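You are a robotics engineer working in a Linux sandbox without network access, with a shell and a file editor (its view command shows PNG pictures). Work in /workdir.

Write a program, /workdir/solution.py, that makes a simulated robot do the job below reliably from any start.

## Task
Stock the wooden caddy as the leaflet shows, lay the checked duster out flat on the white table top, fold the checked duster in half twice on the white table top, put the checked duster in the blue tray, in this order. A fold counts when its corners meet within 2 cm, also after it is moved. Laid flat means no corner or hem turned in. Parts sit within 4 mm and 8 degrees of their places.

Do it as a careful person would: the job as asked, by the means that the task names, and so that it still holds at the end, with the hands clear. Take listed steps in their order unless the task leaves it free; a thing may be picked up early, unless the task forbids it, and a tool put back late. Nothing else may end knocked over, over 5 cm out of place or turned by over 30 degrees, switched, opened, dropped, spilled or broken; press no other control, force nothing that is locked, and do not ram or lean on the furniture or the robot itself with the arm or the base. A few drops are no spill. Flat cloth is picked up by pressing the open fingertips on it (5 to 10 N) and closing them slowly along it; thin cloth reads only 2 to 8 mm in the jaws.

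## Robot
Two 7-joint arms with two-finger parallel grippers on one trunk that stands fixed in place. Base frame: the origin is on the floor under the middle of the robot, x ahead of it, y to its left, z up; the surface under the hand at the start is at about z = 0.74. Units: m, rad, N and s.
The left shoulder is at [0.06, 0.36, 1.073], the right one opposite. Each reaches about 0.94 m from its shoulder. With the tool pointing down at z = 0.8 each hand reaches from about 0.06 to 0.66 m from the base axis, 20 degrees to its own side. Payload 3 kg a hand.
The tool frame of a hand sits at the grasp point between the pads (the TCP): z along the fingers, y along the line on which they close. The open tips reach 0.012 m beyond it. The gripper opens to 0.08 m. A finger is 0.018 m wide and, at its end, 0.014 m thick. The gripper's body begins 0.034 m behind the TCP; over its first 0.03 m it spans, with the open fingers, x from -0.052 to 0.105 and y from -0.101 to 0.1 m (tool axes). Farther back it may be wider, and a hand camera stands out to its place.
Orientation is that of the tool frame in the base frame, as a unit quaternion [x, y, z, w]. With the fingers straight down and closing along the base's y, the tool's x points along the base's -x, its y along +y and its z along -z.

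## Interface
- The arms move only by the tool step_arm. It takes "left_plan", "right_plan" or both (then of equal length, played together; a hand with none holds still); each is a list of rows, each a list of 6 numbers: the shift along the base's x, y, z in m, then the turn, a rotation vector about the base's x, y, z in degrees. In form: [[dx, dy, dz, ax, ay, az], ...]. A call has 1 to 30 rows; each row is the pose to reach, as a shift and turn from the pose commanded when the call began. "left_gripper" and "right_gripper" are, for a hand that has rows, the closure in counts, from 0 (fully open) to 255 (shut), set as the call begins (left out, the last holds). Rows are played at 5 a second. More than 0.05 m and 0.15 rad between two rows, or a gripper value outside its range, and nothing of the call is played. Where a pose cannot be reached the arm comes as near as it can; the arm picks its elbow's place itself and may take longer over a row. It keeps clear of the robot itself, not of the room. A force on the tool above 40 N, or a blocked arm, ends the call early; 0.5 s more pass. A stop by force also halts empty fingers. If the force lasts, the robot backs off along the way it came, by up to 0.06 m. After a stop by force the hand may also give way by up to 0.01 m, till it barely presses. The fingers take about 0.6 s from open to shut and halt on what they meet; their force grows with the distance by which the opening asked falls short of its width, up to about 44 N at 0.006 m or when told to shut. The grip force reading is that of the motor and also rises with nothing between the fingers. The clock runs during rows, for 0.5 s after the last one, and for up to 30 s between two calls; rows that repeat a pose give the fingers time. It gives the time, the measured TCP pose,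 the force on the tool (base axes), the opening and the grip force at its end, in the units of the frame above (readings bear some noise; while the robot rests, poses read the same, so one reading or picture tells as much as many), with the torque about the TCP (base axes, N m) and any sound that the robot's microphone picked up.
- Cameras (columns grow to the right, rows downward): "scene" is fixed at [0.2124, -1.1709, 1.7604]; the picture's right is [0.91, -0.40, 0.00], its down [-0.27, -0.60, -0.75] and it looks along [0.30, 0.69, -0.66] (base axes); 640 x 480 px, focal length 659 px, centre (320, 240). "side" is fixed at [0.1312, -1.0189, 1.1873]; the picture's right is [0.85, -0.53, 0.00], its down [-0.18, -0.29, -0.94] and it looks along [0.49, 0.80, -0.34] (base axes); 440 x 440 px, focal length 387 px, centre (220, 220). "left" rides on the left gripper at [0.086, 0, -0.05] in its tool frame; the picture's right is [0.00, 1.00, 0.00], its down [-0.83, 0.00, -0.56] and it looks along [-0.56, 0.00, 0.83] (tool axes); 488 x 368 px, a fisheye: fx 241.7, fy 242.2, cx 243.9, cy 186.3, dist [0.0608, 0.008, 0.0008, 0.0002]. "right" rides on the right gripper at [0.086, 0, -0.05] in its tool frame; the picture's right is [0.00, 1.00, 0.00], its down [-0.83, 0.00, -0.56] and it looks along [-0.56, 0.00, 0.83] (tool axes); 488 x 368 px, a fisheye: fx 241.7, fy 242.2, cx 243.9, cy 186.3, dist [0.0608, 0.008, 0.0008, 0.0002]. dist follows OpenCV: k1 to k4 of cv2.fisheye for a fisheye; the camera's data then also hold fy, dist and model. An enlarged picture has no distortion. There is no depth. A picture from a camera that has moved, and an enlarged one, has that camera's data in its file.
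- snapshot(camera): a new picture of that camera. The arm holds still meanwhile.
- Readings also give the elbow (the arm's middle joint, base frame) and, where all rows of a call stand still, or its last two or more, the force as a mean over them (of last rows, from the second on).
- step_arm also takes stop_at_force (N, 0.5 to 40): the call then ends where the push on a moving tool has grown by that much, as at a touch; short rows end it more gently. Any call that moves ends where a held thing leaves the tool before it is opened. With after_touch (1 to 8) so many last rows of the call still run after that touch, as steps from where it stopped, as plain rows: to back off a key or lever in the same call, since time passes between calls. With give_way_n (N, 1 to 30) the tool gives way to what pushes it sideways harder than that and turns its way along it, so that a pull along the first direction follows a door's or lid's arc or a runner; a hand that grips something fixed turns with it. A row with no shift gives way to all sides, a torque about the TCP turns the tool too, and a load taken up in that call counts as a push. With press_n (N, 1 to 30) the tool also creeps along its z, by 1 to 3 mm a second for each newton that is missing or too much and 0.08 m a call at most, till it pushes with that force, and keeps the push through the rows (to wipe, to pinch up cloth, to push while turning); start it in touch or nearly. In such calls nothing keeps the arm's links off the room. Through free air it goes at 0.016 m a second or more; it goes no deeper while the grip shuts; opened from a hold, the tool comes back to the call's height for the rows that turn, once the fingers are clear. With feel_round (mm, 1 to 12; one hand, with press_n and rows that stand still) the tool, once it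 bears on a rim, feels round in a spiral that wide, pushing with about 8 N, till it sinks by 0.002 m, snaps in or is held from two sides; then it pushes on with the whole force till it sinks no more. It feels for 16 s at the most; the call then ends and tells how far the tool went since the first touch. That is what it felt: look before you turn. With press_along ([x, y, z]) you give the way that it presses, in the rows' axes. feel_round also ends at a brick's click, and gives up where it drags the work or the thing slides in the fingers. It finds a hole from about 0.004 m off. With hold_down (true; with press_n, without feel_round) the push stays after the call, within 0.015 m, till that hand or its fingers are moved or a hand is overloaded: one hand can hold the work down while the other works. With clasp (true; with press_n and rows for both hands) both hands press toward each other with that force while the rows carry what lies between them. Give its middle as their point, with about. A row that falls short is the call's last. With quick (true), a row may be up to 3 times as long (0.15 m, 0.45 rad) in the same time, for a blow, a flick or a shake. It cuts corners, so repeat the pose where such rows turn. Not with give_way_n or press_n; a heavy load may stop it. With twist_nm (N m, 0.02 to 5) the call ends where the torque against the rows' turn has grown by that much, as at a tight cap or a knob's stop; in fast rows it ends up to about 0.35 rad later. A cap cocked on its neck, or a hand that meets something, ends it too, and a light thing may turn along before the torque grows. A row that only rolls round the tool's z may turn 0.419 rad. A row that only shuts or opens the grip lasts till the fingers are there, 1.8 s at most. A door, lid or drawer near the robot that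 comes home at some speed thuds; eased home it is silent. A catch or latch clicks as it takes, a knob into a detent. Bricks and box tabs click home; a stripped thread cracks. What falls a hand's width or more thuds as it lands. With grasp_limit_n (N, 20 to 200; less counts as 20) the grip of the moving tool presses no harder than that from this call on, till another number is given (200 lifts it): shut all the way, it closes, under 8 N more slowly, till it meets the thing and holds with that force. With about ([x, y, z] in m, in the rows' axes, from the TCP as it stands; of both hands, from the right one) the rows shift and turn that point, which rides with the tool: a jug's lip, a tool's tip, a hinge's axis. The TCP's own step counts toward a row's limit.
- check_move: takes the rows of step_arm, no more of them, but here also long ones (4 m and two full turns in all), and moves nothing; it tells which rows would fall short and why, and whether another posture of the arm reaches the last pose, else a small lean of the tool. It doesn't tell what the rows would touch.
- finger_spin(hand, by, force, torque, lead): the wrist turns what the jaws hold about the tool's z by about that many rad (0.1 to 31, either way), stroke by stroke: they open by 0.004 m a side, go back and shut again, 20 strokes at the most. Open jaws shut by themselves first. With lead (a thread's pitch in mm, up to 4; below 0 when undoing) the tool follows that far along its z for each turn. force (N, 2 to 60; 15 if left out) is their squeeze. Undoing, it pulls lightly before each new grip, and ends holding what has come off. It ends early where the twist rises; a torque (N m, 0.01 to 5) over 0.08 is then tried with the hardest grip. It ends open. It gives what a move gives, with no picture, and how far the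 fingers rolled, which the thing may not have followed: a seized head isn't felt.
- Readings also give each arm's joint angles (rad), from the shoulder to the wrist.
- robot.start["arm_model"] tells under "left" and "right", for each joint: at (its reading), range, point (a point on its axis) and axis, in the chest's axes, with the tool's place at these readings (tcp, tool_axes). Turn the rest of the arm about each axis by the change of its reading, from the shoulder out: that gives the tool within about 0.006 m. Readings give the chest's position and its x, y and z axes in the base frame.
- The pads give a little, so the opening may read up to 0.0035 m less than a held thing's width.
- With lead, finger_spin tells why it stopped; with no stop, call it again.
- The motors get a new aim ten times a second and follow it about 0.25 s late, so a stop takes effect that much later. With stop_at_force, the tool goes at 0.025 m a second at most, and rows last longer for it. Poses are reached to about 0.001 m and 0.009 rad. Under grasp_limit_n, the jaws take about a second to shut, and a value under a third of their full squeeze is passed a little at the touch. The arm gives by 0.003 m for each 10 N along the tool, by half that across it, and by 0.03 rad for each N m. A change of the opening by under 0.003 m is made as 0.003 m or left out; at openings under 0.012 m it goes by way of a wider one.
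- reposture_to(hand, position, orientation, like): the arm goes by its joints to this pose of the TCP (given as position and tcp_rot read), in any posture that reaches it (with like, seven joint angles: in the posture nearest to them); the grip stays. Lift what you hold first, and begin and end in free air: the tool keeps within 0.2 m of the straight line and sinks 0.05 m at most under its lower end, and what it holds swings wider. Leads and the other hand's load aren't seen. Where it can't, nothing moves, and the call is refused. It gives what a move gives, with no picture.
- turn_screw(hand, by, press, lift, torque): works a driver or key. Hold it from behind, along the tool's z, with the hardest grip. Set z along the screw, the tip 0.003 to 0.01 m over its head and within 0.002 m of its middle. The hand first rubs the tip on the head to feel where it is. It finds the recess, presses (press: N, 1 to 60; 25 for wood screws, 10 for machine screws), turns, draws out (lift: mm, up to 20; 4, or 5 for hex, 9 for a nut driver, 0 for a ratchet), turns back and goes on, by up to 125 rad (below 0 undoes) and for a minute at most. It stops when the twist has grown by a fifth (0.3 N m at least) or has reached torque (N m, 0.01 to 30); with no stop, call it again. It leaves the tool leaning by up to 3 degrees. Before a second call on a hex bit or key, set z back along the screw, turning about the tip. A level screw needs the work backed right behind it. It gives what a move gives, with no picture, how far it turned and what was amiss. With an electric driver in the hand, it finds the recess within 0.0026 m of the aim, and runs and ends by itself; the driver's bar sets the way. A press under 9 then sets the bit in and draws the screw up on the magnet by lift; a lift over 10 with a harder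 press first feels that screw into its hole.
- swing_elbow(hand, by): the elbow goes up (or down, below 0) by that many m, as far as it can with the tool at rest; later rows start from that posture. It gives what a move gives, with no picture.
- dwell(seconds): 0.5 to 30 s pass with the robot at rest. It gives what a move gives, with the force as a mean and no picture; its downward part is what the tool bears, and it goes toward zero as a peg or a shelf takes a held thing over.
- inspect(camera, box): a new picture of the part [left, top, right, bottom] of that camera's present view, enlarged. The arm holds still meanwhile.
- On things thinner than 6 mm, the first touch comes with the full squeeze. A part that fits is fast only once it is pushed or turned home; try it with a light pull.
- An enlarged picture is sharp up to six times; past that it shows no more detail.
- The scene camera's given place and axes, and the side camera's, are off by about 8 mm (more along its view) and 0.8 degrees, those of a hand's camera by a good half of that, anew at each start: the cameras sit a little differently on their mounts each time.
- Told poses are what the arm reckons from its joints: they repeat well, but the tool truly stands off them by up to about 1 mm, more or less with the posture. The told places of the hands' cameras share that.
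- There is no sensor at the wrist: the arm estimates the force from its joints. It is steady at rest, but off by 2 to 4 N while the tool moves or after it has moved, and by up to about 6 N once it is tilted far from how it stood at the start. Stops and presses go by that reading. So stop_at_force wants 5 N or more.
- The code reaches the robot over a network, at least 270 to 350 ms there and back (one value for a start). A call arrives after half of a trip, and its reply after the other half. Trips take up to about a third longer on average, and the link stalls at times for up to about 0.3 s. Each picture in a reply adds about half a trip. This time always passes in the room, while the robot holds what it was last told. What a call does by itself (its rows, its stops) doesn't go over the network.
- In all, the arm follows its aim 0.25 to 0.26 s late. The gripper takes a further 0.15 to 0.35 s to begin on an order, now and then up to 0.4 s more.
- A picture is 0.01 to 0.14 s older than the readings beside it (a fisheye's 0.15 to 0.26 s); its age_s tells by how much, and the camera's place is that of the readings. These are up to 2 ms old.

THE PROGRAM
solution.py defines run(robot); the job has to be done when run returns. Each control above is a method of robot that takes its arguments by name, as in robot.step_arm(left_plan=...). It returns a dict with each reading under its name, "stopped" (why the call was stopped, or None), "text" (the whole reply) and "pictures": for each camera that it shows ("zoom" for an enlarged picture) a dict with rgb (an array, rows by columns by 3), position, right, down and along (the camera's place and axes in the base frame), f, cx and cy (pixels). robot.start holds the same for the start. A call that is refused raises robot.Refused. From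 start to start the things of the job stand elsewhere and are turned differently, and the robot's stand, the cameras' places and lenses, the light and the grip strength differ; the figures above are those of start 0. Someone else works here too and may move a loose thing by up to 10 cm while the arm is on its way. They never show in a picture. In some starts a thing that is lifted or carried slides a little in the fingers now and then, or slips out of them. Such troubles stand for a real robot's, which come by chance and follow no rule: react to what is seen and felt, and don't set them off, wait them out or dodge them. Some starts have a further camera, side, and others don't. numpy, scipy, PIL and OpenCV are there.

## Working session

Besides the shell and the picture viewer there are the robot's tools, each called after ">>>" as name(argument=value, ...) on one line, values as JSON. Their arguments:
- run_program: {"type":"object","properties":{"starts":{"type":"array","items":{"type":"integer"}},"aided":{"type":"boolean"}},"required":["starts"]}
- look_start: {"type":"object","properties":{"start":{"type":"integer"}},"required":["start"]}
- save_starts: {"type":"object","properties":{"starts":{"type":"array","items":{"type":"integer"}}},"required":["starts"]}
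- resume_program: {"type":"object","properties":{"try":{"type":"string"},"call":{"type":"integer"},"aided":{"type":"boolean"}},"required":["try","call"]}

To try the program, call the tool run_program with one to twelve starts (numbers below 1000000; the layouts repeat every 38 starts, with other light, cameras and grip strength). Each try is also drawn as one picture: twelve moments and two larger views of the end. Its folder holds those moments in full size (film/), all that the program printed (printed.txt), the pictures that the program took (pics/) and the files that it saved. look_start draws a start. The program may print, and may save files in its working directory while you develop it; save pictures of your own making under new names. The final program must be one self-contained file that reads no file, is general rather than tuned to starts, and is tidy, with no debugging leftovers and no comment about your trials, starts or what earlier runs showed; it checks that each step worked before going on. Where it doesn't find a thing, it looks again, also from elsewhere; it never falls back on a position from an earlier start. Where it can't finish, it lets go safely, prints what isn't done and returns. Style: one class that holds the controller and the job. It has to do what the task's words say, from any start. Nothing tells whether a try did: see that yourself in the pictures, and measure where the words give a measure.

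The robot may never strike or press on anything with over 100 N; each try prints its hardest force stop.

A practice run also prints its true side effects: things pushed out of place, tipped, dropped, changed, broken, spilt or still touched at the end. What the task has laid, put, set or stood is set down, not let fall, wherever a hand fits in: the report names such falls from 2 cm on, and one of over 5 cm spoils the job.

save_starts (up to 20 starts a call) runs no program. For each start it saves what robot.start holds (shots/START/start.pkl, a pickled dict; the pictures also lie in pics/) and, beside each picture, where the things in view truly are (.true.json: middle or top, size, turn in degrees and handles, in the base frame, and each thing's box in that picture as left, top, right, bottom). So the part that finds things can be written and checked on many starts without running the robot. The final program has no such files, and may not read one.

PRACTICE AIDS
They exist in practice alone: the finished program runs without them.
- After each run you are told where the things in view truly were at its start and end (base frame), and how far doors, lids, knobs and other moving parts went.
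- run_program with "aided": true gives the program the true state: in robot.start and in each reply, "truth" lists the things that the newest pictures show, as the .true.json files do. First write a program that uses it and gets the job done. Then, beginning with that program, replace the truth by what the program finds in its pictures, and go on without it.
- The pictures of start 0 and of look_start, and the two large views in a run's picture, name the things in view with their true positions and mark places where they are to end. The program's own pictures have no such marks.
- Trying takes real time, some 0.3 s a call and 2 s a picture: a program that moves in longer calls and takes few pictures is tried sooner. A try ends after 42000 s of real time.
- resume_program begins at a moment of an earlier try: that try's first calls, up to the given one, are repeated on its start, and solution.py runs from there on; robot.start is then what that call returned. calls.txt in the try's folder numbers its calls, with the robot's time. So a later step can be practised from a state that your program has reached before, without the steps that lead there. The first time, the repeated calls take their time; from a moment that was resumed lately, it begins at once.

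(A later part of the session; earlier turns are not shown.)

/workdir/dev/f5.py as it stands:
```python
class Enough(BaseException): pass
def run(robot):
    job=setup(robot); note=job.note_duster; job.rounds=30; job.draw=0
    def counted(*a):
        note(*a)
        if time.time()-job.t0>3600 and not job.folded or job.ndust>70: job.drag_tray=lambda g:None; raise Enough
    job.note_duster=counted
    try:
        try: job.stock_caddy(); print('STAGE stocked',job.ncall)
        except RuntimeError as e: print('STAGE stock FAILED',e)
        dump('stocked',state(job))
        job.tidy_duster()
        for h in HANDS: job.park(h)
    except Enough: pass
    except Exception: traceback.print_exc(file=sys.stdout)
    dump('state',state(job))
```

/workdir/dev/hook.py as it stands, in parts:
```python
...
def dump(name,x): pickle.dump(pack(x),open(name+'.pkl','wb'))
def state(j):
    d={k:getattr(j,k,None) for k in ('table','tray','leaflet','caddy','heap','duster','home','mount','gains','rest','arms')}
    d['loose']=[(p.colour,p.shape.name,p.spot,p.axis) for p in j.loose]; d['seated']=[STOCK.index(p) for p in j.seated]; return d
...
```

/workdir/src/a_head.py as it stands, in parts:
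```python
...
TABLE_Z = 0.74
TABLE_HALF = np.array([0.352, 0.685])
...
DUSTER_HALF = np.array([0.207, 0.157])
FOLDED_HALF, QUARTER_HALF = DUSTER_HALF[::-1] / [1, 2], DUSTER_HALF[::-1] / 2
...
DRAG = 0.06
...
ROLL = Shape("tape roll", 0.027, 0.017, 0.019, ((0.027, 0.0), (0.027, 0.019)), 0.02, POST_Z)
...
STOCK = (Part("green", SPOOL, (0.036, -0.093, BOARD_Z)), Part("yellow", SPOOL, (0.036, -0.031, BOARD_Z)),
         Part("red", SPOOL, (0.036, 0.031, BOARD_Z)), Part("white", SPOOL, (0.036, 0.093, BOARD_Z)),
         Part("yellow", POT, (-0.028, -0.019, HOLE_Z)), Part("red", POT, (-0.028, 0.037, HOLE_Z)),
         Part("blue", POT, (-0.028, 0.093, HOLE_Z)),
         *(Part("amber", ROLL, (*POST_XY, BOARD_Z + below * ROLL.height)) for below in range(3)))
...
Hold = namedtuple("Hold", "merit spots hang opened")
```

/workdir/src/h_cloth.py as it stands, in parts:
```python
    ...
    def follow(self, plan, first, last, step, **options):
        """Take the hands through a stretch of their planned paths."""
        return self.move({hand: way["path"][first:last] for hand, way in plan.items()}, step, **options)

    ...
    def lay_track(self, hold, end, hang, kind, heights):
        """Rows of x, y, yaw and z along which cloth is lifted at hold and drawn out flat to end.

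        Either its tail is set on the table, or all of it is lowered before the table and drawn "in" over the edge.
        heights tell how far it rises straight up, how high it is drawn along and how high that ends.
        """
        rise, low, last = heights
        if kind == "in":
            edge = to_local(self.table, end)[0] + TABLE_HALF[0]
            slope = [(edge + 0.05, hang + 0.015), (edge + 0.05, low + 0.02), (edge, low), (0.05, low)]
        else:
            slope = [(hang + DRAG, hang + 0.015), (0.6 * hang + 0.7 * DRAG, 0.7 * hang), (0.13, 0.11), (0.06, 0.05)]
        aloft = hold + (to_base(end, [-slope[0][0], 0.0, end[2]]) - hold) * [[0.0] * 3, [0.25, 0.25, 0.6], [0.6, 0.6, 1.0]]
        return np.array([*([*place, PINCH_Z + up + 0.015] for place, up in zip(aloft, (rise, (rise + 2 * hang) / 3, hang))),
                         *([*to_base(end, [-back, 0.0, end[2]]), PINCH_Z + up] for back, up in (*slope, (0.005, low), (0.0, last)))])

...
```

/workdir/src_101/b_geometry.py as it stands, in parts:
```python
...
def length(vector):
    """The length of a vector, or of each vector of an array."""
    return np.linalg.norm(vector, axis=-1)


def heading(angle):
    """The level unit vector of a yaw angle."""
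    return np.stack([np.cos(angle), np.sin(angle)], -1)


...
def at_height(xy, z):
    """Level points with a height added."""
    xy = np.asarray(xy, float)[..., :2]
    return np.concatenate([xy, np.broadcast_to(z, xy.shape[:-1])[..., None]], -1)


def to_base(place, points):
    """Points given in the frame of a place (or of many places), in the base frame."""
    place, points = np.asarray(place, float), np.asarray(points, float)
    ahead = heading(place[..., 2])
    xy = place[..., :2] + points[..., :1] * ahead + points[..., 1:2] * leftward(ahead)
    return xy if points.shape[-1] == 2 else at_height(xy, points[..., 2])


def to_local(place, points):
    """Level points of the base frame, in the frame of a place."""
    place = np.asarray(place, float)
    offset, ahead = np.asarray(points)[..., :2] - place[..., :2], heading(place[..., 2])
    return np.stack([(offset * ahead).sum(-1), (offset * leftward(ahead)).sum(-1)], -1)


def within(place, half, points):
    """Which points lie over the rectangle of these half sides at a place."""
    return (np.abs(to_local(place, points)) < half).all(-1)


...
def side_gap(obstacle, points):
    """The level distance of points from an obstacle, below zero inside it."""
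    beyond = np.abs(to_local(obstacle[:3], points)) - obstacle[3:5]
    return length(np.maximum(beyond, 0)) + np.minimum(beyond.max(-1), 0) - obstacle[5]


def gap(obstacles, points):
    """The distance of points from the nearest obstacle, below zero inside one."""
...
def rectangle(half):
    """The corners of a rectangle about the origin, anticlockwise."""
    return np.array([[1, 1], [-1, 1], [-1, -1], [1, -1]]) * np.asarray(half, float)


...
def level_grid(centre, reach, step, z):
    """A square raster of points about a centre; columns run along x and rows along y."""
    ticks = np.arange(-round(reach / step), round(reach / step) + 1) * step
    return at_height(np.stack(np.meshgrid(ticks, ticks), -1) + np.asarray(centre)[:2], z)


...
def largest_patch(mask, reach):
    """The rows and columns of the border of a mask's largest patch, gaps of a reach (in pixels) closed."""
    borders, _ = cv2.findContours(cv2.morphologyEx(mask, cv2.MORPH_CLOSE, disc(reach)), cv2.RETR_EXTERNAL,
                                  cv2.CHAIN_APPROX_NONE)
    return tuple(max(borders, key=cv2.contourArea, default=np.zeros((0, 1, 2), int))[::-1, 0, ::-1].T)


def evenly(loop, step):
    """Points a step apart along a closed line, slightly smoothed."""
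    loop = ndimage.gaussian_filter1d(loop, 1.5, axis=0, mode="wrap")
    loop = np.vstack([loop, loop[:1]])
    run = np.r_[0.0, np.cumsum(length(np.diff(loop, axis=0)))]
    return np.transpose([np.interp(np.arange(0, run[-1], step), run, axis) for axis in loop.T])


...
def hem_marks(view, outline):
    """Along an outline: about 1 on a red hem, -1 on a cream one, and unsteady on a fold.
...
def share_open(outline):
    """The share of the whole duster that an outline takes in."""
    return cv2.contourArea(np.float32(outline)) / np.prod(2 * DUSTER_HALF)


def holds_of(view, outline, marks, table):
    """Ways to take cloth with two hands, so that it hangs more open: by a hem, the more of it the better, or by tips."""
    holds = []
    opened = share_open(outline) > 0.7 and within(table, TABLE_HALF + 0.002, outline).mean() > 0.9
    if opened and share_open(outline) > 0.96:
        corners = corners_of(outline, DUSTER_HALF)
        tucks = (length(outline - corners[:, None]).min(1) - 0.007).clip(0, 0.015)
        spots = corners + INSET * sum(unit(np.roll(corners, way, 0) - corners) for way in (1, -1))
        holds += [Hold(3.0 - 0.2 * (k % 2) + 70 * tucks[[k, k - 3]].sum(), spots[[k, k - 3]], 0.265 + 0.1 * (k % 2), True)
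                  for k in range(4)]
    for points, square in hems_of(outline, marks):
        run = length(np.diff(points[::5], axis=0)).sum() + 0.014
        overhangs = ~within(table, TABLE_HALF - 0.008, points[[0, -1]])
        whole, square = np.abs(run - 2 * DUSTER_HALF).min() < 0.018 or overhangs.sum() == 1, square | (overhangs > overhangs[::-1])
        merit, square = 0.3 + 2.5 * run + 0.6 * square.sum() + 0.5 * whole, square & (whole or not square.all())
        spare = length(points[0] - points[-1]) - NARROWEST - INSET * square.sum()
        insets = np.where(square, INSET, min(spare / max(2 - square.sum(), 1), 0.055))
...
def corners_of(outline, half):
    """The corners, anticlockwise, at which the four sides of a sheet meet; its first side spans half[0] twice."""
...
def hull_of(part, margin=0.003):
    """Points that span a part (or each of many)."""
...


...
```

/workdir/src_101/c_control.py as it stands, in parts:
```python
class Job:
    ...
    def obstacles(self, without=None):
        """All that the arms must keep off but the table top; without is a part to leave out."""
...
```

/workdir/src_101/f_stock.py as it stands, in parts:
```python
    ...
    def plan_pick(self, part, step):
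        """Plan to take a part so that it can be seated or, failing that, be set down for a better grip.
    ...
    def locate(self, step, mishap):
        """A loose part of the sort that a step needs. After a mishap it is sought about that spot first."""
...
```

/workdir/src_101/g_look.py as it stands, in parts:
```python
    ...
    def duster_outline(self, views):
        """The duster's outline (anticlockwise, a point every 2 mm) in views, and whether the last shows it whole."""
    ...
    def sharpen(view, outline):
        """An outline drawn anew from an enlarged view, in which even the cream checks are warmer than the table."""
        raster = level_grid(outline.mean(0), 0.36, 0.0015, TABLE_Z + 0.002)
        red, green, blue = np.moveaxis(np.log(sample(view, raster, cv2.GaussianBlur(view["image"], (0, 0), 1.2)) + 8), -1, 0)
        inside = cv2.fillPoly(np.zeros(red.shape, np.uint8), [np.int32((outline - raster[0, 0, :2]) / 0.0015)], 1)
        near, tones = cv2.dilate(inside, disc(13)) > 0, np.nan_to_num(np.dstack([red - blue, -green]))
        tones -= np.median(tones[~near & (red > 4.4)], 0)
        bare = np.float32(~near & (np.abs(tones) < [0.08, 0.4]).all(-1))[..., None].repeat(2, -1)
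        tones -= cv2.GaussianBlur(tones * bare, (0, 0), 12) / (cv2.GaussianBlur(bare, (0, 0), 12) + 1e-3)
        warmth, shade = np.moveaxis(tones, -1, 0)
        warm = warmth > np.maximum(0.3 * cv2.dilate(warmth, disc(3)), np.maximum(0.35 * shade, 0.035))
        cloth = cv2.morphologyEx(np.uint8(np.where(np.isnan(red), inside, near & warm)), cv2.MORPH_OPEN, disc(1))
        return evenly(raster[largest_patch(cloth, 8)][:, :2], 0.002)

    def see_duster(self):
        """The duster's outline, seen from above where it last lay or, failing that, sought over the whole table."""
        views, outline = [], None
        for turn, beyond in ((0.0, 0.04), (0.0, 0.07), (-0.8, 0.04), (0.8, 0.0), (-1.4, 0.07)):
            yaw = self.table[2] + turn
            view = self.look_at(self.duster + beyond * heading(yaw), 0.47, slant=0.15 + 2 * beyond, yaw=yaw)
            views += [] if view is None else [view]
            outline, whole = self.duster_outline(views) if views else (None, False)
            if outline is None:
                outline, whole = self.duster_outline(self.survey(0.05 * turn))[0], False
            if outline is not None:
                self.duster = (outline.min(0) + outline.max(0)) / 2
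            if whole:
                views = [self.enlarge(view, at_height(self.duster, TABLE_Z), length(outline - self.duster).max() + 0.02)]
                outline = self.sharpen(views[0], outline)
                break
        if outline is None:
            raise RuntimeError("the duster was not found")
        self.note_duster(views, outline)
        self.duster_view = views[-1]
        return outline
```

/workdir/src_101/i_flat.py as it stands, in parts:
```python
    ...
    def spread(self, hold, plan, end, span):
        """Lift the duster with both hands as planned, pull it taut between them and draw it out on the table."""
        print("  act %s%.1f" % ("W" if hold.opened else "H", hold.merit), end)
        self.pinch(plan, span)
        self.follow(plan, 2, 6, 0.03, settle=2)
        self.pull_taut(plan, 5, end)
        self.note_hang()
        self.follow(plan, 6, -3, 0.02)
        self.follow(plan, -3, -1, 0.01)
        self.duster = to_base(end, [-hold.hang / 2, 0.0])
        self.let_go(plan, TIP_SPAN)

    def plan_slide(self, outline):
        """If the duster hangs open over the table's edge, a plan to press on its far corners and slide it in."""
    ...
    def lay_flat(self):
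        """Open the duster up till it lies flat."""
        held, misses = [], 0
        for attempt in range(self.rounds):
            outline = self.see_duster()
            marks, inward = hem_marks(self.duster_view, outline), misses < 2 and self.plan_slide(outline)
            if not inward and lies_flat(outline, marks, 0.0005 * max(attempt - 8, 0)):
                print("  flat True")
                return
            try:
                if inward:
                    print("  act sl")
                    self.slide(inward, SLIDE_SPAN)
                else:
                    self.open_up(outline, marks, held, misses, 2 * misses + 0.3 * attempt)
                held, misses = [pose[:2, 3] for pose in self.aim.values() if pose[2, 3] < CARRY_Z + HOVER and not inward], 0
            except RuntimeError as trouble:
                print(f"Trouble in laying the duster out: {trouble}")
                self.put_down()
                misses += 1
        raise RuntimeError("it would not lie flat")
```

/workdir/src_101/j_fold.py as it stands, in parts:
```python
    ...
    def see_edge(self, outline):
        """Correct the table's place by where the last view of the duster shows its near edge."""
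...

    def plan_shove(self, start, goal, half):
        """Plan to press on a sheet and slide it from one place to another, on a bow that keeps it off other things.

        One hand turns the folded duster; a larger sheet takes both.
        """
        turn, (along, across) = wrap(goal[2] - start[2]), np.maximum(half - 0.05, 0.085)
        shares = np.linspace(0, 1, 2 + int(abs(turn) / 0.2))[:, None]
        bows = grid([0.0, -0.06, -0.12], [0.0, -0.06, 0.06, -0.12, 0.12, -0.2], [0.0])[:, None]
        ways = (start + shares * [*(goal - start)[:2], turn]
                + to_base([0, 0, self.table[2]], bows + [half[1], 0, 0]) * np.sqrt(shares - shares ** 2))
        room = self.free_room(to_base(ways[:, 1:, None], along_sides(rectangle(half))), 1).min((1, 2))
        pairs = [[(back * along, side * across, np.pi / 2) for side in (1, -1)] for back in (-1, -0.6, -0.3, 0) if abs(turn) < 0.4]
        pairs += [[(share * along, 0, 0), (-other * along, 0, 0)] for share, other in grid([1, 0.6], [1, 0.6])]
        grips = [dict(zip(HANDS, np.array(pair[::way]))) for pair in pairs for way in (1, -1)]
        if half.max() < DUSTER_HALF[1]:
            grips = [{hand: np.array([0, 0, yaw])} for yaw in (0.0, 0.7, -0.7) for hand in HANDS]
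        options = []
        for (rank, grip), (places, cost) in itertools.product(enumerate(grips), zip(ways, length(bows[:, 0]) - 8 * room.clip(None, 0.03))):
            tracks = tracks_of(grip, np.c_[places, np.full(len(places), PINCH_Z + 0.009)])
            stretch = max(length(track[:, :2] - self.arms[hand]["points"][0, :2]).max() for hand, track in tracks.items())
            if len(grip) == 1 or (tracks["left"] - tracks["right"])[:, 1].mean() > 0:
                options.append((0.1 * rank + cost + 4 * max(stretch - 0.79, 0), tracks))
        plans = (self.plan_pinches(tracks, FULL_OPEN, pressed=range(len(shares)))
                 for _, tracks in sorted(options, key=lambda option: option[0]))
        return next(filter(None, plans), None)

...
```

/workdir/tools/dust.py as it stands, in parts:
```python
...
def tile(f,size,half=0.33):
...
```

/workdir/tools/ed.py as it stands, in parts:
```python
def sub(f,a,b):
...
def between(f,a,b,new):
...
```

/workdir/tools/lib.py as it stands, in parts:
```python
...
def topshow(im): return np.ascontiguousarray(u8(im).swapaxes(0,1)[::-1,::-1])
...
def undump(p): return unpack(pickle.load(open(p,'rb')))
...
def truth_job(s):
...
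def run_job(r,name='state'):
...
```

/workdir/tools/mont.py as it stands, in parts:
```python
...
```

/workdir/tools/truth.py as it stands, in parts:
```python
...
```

View /workdir/view/a.png

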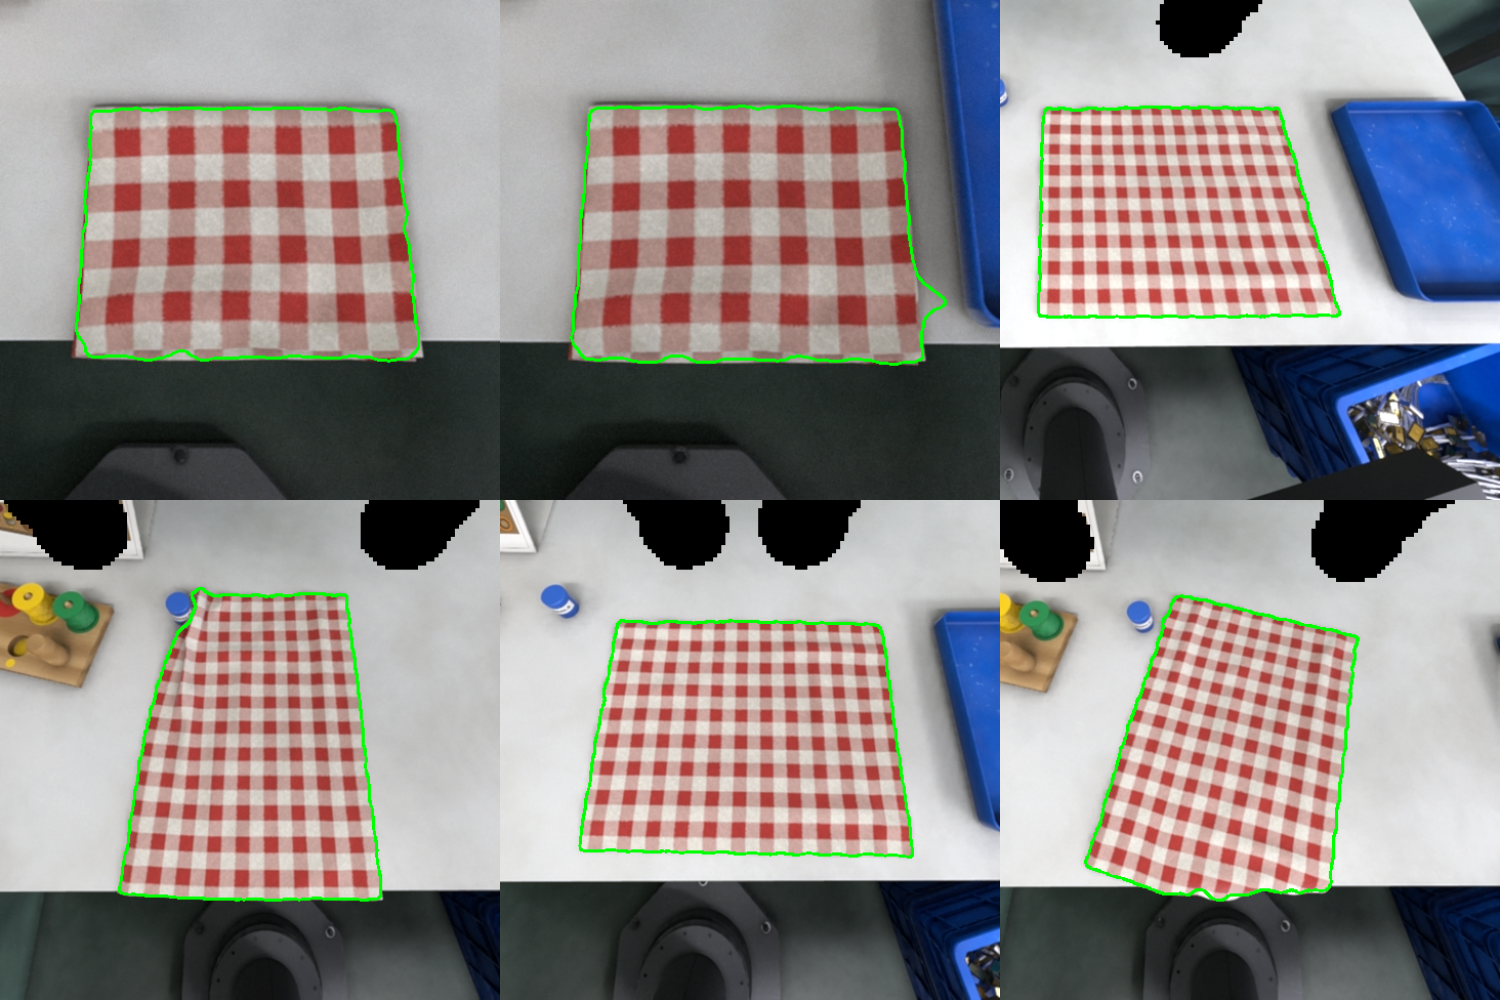

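```bash
cd /workdir && python3 - <<'E'
exec(open('tools/ed.py').read())
sub('src/g_look.py','''        return evenly(raster[largest_patch(cloth, 8)][:, :2], 0.002)''','''        cloth = np.uint8(ndimage.binary_propagation(cloth & inside, mask=cloth))
        return evenly(raster[largest_patch(cloth, 8)][:, :2], 0.002)''')
sub('src/g_look.py','''    def see_duster(self):
        """The duster's outline, seen from above where it last lay or, failing that, sought over the whole table."""''','''    def see_duster(self, aside=0.0):
        """The duster's outline, seen from above where it last lay or, failing that, sought over the whole table.

        aside turns the camera, for a second opinion.
        """''')
sub('src/g_look.py','yaw = self.table[2] + turn\n','yaw = self.table[2] + turn + aside\n')
between('src/j_fold.py','        outline = self.see_duster()\n        self.see_edge','    def plan_shove','''        for aside in (0.0, 0.4, -0.4):
            outline = self.see_duster(aside)
            self.see_edge(outline)
            corners = corners_of(outline, half)
            excess = length(corners - np.roll(corners, -1, 0)) - np.tile(2 * half, 2)
            print("  excess", excess * 1000)
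            if np.abs(excess - 0.003).max() < slack:
                return np.roll(corners, 2 * ((corners[0] - corners[1]) @ heading(facing) < 0), 0)
        raise RuntimeError("its corners are not where they belong")

''')
sub('src/h_cloth.py','''            slope = [(hang + DRAG, hang + 0.015), (0.6 * hang + 0.7 * DRAG, 0.7 * hang), (0.13, 0.11), (0.06, 0.05)]''','''            landed = (hang - 0.065, hang - 0.035) if kind == "out" else (0.6 * hang + 0.7 * DRAG, 0.7 * hang)
            slope = [(hang + DRAG, hang + 0.015), landed, (0.13, 0.11), (0.06, 0.05)]''')
sub('src/i_flat.py','self.follow(plan, 6, -3, 0.02)','self.follow(plan, 6, -3, 0.025)')
E
cd tools; ./lg.sh ../runs/101_start199 | tail -22; grep -n "Trouble\|plan \|TRUTH\|stray\|STAGE st\|MOVED" ../runs/101_start196/log.txt | head -24| cut -c1-200; grep -n "Trouble with the [a-z]* [spt]\|plan \|TRUTH\|stray\|STAGE st\|MOVED" ../runs/101_start215/log.txt | tail -8| cut -c1-200; grep -B12 -A3 "into its seat" ../runs/101_start199/log.txt | cut -c1-170
```

```text
 overhangs [-31.6118 -26.9882]
 overhangs [12.078 12.0182]
 P start [[-7 152 1] [-8 -158 1] [405 159 5] [407 -153 1]] l [ 8 133 56.] w79.9 r [ 8 -141 56.] w79.9 draw 17
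 P shut [[8 149 22] [9 -157 23] [405 159 5] [407 -153 1]] l [ 9 133 4.] w2.0 r [ 9 -141 5.] w2.5 draw 17
 drift [-0.1281 0.9565] 0.003 1.7529826
 P apex [[176 153 214] [178 -154 216] [388 161 5] [391 -150 1]] l [177 137 197.] w2.0 r [ 178 -137 198.] w2.0 draw 17
 P over [[369 157 27] [374 -149 29] [393 162 6] [397 -151 1]] l [370 141 10.] w2.0 r [ 374 -133 11.] w2.0 draw 17
 overhangs [-394.1861 -187.4477]
 overhangs [5.7341 7.4729]
 overhangs [10.3553 10.4225]
 P start [[-8 2 4] [-7 -2 6] [306 1 1] [307 -2 1]] l [ 8 -20 56.] w79.9 r [ 8 -187 56.] w79.9 draw 0
 P shut [[4 6 8] [10 -21 19] [307 -1 2] [310 -3 1]] l [ 10 -20 4.] w1.7 r [ 9 -187 6.] w4.1 draw 0
Trouble hook missed
 overhangs [12.8051 12.2627]
 overhangs [12.4531 11.7847]
 P start [[-9 2 4] [-13 -4 10] [300 2 1] [302 0 1]] l [ 8 -20 56.] w79.9 r [ 7 -188 56.] w79.7 draw 0
 P shut [[6 0 17] [9 0 19] [282 18 1] [296 4 1]] l [ 9 -20 4.] w4.3 r [ 9 -188 5.] w2.7 draw 0
 drift [-11.4967 14.3257] 0.045 1.7240496
 P apex [[139 2 156] [140 2 158] [282 18 1] [296 4 1]] l [141 -18 143.] w3.9 r [ 144 -187 148.] w2.7 draw 0
 P over [[264 17 23] [265 17 25] [290 18 1] [302 4 1]] l [266 -3 11.] w3.9 r [ 279 -171 10.] w2.8 draw 0
Trouble with the duster: its layers lie askew
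#766 1727.1/3614 step l n1 p[0.4709 0.1759 0.7543] f[1.1 0.8 0.1] w0.0031 r n1 p[0.4117 -0.1749 0.7539] f[-2.9 -0.8 8.2] w0.0024 stop_at_force stopped in row 1 (right hand): the fo
42:  plan left plan_seating 0.0
59:  plan left plan_seating 0.0
76:  plan left plan_seating 14.323944878270593
82:  MOVED red sleeving spool [0.745, 0.463, 0.762] [0.808, 0.446, 0.761] 94.0 74.0 tilt 90
84:Trouble with the red spool: stopped in row 5 (left hand): the held thing left the tool; the commanded pose is now the measured one
86:  TRUTH [([0.808, 0.446, 0.761], 90)]
90:  stray spot [0.803  0.4444 0.768 ] 0.9980147205326876
100:  STRAY TRUTH [([0.808, 0.446, 0.761], 90)]
101:  stray [0.8084 0.4467 0.7604] [-0.9562  0.2922 -0.019 ] [0.9639 0.9638 0.9635 0.9635]
102:STAGE stock FAILED the red spool: no hand can get at it
110:  MOVED blue tray [0.526, -0.47, 0.757] [0.469, -0.659, 0.757] -91.0 -101.0 tilt 0
134:  MOVED checked duster [0.632, -0.156, 0.755] [0.644, -0.14, 0.752] None None tilt None
161:  MOVED blue terminal pot [0.597, 0.028, 0.764] [0.724, -0.003, 0.764] -111.0 -127.0 tilt 0
163:  MOVED blue terminal pot [0.724, -0.003, 0.764] [0.765, -0.012, 0.764] -127.0 -127.0 tilt 0
164:  MOVED checked duster [0.657, -0.112, 0.765] [0.7, -0.12, 0.757] None None tilt None
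166:  MOVED checked duster [0.7, -0.12, 0.757] [0.694, -0.141, 0.751] None None tilt None
187:  MOVED checked duster [0.695, -0.141, 0.751] [0.685, -0.152, 0.75] None None tilt None
195:  MOVED checked duster [0.463, -0.098, 0.728] [0.557, -0.118, 0.749] None None tilt None
197:  MOVED checked duster [0.557, -0.118, 0.749] [0.604, -0.127, 0.745] None None tilt None
228:  MOVED checked duster [0.475, -0.224, 0.759] [0.421, -0.217, 0.746] None None tilt None
230:  MOVED checked duster [0.421, -0.217, 0.746] [0.416, -0.217, 0.725] None None tilt None
247:  MOVED checked duster [0.419, -0.217, 0.724] [0.435, -0.219, 0.732] None None tilt None
249:Trouble slide stopped
268:  MOVED checked duster [0.435, -0.219, 0.732] [0.554, -0.243, 0.743] None None tilt None
750:  MOVED checked duster [0.505, -0.115, 0.753] [0.454, -0.102, 0.742] None None tilt None
768:  MOVED checked duster [0.457, -0.102, 0.734] [0.517, -0.115, 0.742] None None tilt None
786:  MOVED checked duster [0.518, -0.115, 0.742] [0.578, -0.133, 0.742] None None tilt None
813:  MOVED checked duster [0.504, -0.115, 0.752] [0.454, -0.102, 0.742] None None tilt None
867:  MOVED checked duster [0.458, -0.104, 0.734] [0.574, -0.135, 0.742] None None tilt None
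894:  MOVED checked duster [0.504, -0.114, 0.752] [0.454, -0.101, 0.742] None None tilt None
930:  MOVED checked duster [0.457, -0.102, 0.734] [0.573, -0.134, 0.742] None None tilt None
957:  MOVED checked duster [0.504, -0.114, 0.752] [0.455, -0.102, 0.742] None None tilt None
  left [-0.4308  0.7095 12.5   ] 0.0
#123 262.0/480 step  l n4 p[0.7241, 0.4076, 0.8786] f[0.4, 0.1, -2.2] w0.0344  
#124 262.0/481 snap left  
  SLID [ -1.3288   0.7592 -12.5979] 0
  held [0.5575 0.4545] 0.37 [-2.5531 -0.4483 -0.3297] [11.504   4.2367] 0.42
#125 264.6/484 step  l n6 p[0.7237, 0.4054, 0.8027] f[0.8, 1.5, -0.9] w0.0344  
#126 266.1/487 step  l n4 p[0.7239, 0.4055, 0.7994] f[-0.5, 0.7, -0.7] w0.0344  stop_at_force stopped in row 3 (left hand): the force on the tool changed by as much as wa
  left [ 0.2684 -0.1391 12.4018] 0.0
#127 283.5/563 step  l n3 p[0.7239, 0.4052, 0.7994] f[-0.1, -1.4, 7.1] w0.0344  press_n feel_round 
#128 285.0/568 step  l n3 p[0.7234, 0.4058, 0.7994] f[1.2, -0.6, 0.5] w0.0344  stop_at_force stopped in row 3 (left hand): the force on the tool changed by as much as was
  left [-0.2952  0.063  12.3989] 0.0
#129 286.7/571 step  l n4 p[0.722, 0.4067, 0.8782] f[1.0, -0.3, -2.5] w0.0344  
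Trouble with the yellow pot: it would not go into its seat
#130 286.7/572 snap scene  
  TRUTH [([0.721, 0.407, 0.849], 1)]
#131 288.6/574 repo  l n0 p[0.7221, 0.4067, 0.9482] f[0.2, 0.6, -1.2] w0.0344 dq 0.00 
```

```bash
cd /workdir/tools; cat why.py feas5.py; sed -n 76,102p ../runs/101_start196/log.txt | cut -c1-150; grep -n -B22 "STAGE st" ../runs/101_start215/log.txt | cut -c1-130 | grep -v "#"; grep -n "plan left\|plan right" ../runs/101_start215/log.txt;  cat > map.py <<'E'
from lib import *
def draw(j,c,R=0.3,n=600,extra=()):
    P=level_grid(c,R,2*R/n,0)[...,:2]; h=np.zeros(P.shape[:2]); h[within(j.table,TABLE_HALF,P)]=230
    for o in sorted(j.obstacles(),key=lambda o:o[6]): h[side_gap(o,P)<0]=max(200-(o[6]-TABLE_Z)*1500,30)
    return topshow(np.dstack([h]*3))
if __name__=='__main__':
    ims=[]
    for r in sys.argv[1:]:
        j=run_job('../runs/'+r,'stocked'); print([(p.colour,p.shape.name,p.spot,to_local(j.table,p.spot)) for p in j.loose]); ims.append(draw(j,j.caddy))
    montage(ims,2,'../view/a.png')
E
python3 map.py 101_start196 101_start215
```

```text
def why(j):
    plan=j.plan
    def logged(choices,opening=FULL_OPEN,margin=0.01,obstacles=None,swings=(0.0,-0.7,0.7)):
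        r=plan(choices,opening,margin,obstacles,swings); obs=j.obstacles() if obstacles is None else obstacles
        fine=subdivide({h:np.array([p for _,p in o]) for h,o in choices.items()},0.06,0.35); out=[]
        for h,o in choices.items():
            idx,el=np.tile(np.arange(len(o)),len(swings)),np.repeat(swings,len(o)); course,able=j.trace(h,fine[h][idx],el)
            if not able.any():
                far=max(k for k in range(0,fine[h].shape[1]) if k==0 or j.trace(h,fine[h][idx][:,:k],el)[1].any()); out+=[h,'reach stops at %d/%d'%(far,fine[h].shape[1]),fine[h][0,far,:3,3].round(2)]; continue
            c,rad=j.body(h,course[able].reshape(-1,7),opening); c=c.reshape(able.sum(),course.shape[1],-1,3); room=j.room(c,rad,obs); b=room.min(1).argmax(); k=room[b].argmin()
            each=np.array([gap([ob],c[b,k])-rad for ob in obs])
            out+=[h,'able %d ok %d best %.3f at %d/%d obs %s %.3f'%(able.sum(),(room.min(1)>=margin).sum(),room[b,k],k,room.shape[1],np.unravel_index(each.argmin(),each.shape),each.min())]
        print('   why',bool(r),*out); return r
    j.plan=logged
from lib import *
import sys
def one(s):
    out=['%2d'%s]
    j=truth_job(s); j.table=np.r_[to_base(j.table,[0,-0.006]),j.table[2]]; t0=time.time()
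    for step in STOCK:
        part=j.locate(step,None)
        try:
            p,held,end=j.plan_pick(part,step); out+=['%s%d%s'%(next(iter(p))[0],np.degrees(np.arccos(-held[2,2])),'' if end==j.plan_seating else '*')]
        except RuntimeError: out+=['XX']
        j.loose=[q for q in j.loose if q is not part]; j.seated.append(step)
    print(*out,'%.0fs'%(time.time()-t0),flush=True)
for s in map(int,sys.argv[1:]): one(s)
  plan left plan_seating 14.323944878270593
#68 129.0/161 repo  l n0 p[0.7449, 0.4622, 0.8728] f[3.0, 1.3, 0.7] w0.0549 dq 0.02 
#69 129.0/162 snap left  
#70 131.4/164 step  l n3 p[0.7448, 0.4635, 0.8036] f[2.3, 1.2, 0.7] w0.0549  
#71 133.7/166 step  l n7 p[0.745, 0.4632, 0.7732] f[3.0, -0.5, 1.8] w0.0549  stop_at_force 
#72 135.9/168 step  l n1 p[0.745, 0.4633, 0.7733] f[3.0, -0.6, 1.8] w0.0423  
  MOVED red sleeving spool [0.745, 0.463, 0.762] [0.808, 0.446, 0.761] 94.0 74.0 tilt 90
#73 137.8/170 step  l n5 p[0.7445, 0.4636, 0.8716] f[2.4, 0.9, 2.0] w0.003  stopped in row 5 (left hand): the held thing left the tool; the commanded 
Trouble with the red spool: stopped in row 5 (left hand): the held thing left the tool; the commanded pose is now the measured one
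#74 137.8/171 snap scene  
  TRUTH [([0.808, 0.446, 0.761], 90)]
#75 140.3/172 step  l n1 p[0.7447, 0.4636, 0.8717] f[2.5, 0.9, 2.1] w0.08  
#76 142.4/174 repo  l n0 p[0.6825, 0.4212, 0.9942] f[1.9, 0.3, 0.2] w0.08 dq 0.03 
#77 142.4/175 snap left  
  stray spot [0.803  0.4444 0.768 ] 0.9980147205326876
#78 145.0/176 repo  l n0 p[0.7583, 0.4197, 0.9129] f[2.2, -0.3, 1.6] w0.08 dq 0.01 
#79 145.0/177 snap left  
#80 145.0/179 insp left  
#81 148.2/180 repo  l n0 p[0.6656, 0.4159, 0.9376] f[2.4, 0.1, 0.8] w0.08 dq 0.02 
#82 148.2/181 snap left  
#83 148.2/182 insp left  
#84 152.5/185 repo  l n0 p[0.7897, 0.3646, 0.9226] f[2.9, -0.2, 1.1] w0.08 dq 0.00 
#85 152.5/186 snap left  
#86 152.5/187 insp left  
  STRAY TRUTH [([0.808, 0.446, 0.761], 90)]
  stray [0.8084 0.4467 0.7604] [-0.9562  0.2922 -0.019 ] [0.9639 0.9638 0.9635 0.9635]
STAGE stock FAILED the red spool: no hand can get at it
198-  held [ 1.4225 -0.6322] 0.49 [ 0.2855 -0.5053  0.8599] [ 0.0307 -0.08  ] 0.67
211-  held [-1.0995 -0.1059] 0.7 [-1.5128 -0.0256  0.3389] [ 0.2474 -0.3333] 0.7
214-  left [-0.1713  0.1773  0.2993] 0.0
218-  sits [0.3403 0.4094] 0.3875 1.0
219:STAGE stock FAILED the amber tape roll: no hand can get at it
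42:  plan left plan_seating 0.0
59:  plan left plan_seating 0.0
78:  plan left plan_seating 14.323944878270593
95:  plan left plan_seating 0.0
112:  plan left plan_seating 0.0
133:  plan left plan_seating 0.0
152:  plan left plan_seating 14.323944878270593
171:  plan left plan_seating 0.0
189:  plan left plan_seating 0.0
[('red', 'spool', array([0.7874, 0.4532, 0.762 ]), array([-0.058 ,  0.6135])), ('white', 'spool', array([0.6426, 0.4309, 0.74  ]), array([-0.1956,  0.5629])), ('yellow', 'pot', array([0.5937, 0.5184, 0.74  ]), array([-0.2608,  0.6392])), ('red', 'pot', array([0.5801, 0.3459, 0.74  ]), array([-0.24  ,  0.4673])), ('blue', 'pot', array([0.5848, 0.0385, 0.74  ]), array([-0.1746,  0.1669])), ('amber', 'tape roll', array([0.663 , 0.5132, 0.74  ]), array([-0.1918,  0.6477])), ('amber', 'tape roll', array([0.8684, 0.4469, 0.74  ]), array([0.0226, 0.6233])), ('amber', 'tape roll', array([0.5238, 0.4507, 0.74  ]), array([-0.3159,  0.559 ]))]
[('amber', 'tape roll', array([0.8011, 0.46  , 0.74  ]), array([-0.0673,  0.6286]))]
```

View /workdir/view/a.png

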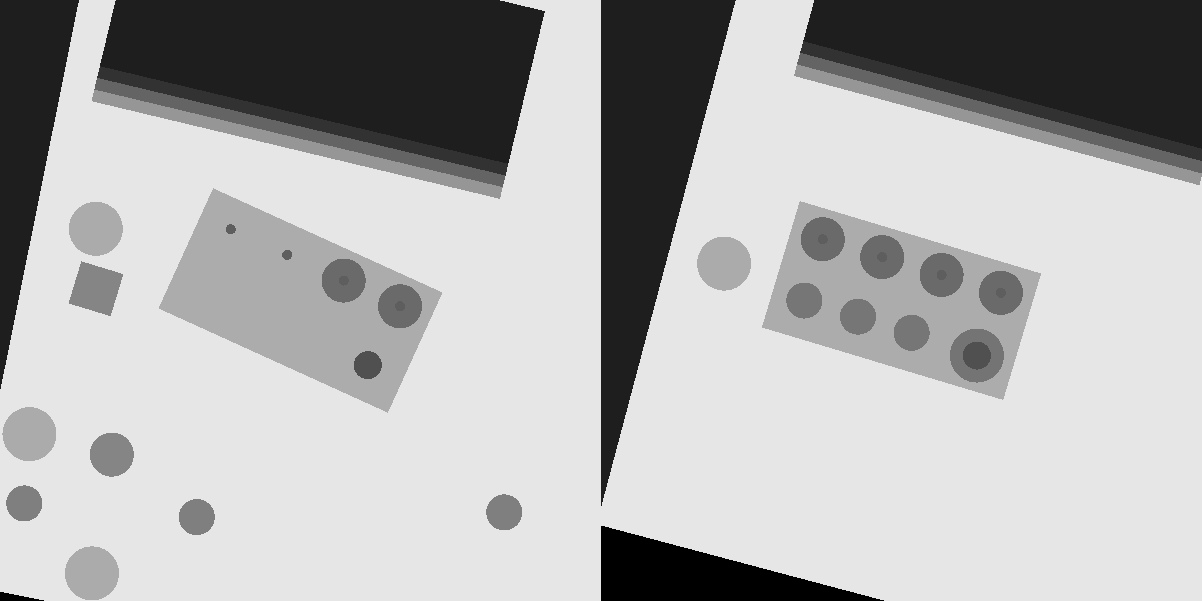

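```bash
cd /workdir && python3 - <<'E'
exec(open('tools/ed.py').read())
sub('src/b_geometry.py','''    if opened and share_open(outline) > 0.96:
        corners = corners_of(outline, DUSTER_HALF)
''','''    corners = corners_of(outline, DUSTER_HALF) if opened and share > 0.85 else rectangle(DUSTER_HALF)
    if opened and share > 0.96 * min(share_open(corners), 1):
''')
sub('src/b_geometry.py','''    holds = []
    opened = share_open(outline) > 0.7 and''','''    holds, share = [], share_open(outline)
    opened = share > 0.7 and''')
sub('src/b_geometry.py','Hold(3.0 - 0.2 * (k % 2)','Hold(3 * share - 0.2 * (k % 2)')
between('src/i_flat.py','        held, misses = [], 0','            if not inward and lies','''        held, misses, slides = [], 0, 0
        for attempt in range(self.rounds):
            outline = self.see_duster()
            marks, inward = hem_marks(self.duster_view, outline), slides < 3 and self.plan_slide(outline)
            slides = slides + 1 if inward else 0
''')
sub('src/i_flat.py','2 * misses + 0.3 * attempt','2 * misses + min(0.04 * attempt ** 2, 8)')
E
cat > tools/feas6.py <<'E'
from lib import *
import sys
rng=np.random.default_rng(int(sys.argv[1])); bad=[]
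for s in range(int(sys.argv[1]),38,2):
    if s==10: continue
    j=truth_job(s); out=[s]
    for step in STOCK:
        part=j.locate(step,None); j.loose=[q for q in j.loose if q is not part]
        for _ in range(200):
            mid=part.spot[:2]+rng.normal(0,0.035,2)+(rng.random()<0.4)*rng.random()*(to_base(j.caddy,step.spot)[:2]-part.spot[:2])
            if step.shape is ROLL: p=part._replace(spot=at_height(mid,TABLE_Z))
            else:
                ax=at_height(heading(rng.uniform(0,6.28)),0.0); p=part._replace(spot=at_height(mid,TABLE_Z+step.shape.radius)-ax*step.shape.height/2,axis=ax)
            H=hull_of(p,0.0)
            if gap(j.obstacles(),H).min()>0 and within(j.table,TABLE_HALF,H).all(): break
        j.loose.append(p)
        try: j.plan_pick(p,step); out.append('.')
        except RuntimeError: out.append('X'); bad.append((s,STOCK.index(step),state(j)))
        j.loose.pop(); j.seated.append(step)
    print(*out,flush=True); pickle.dump(bad,open('/tmp/bad%s.pkl'%sys.argv[1],'wb'))
E
sed -i "s/        except RuntimeError as e: print('STAGE stock FAILED',e)/        except RuntimeError as e: print('STAGE stock FAILED',e); dump('stocked',state(job)); raise Enough/" dev/f5.py
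tools/build.sh dev/hook.py dev/f5.py; cd tools; python3 - <<'E'
from lib import *
j=run_job('../runs/101_start190','dust20'); d=undump('../runs/101_start190/dust20.pkl'); v=d['views'][-1]
o=j.duster_outline([v])[0]; o=j.sharpen(v,o); c=corners_of(o,QUARTER_HALF); print(length(c-np.roll(c,-1,0))-np.tile(2*QUARTER_HALF,2))
j=run_job('../runs/101_start193','dust13'); d=undump('../runs/101_start193/dust13.pkl'); v=d['views'][-1]; o=d['outline']
print([(round(h.merit,2),h.opened) for h in holds_of(v,o,hem_marks(v,o),j.table)])
E
(OMP_NUM_THREADS=1 nohup python3 feas6.py 0 > /tmp/f60.txt 2>&1; OMP_NUM_THREADS=1 nohup python3 feas6.py 1 > /tmp/f61.txt 2>&1 ) > /dev/null 2>&1 &
```

```text
[0.0013 0.0047 0.0027 0.0038]
[(np.float64(2.78), True), (np.float64(2.58), True), (np.float64(2.78), True), (np.float64(2.58), True), (np.float64(1.63), np.False_), (np.float64(1.63), np.False_), (np.float64(3.03), np.True_), (np.float64(1.4), False), (np.float64(0.51), False), (np.float64(1.32), False), (np.float64(1.26), False), (np.float64(0.48), False), (np.float64(1.54), False)]
```

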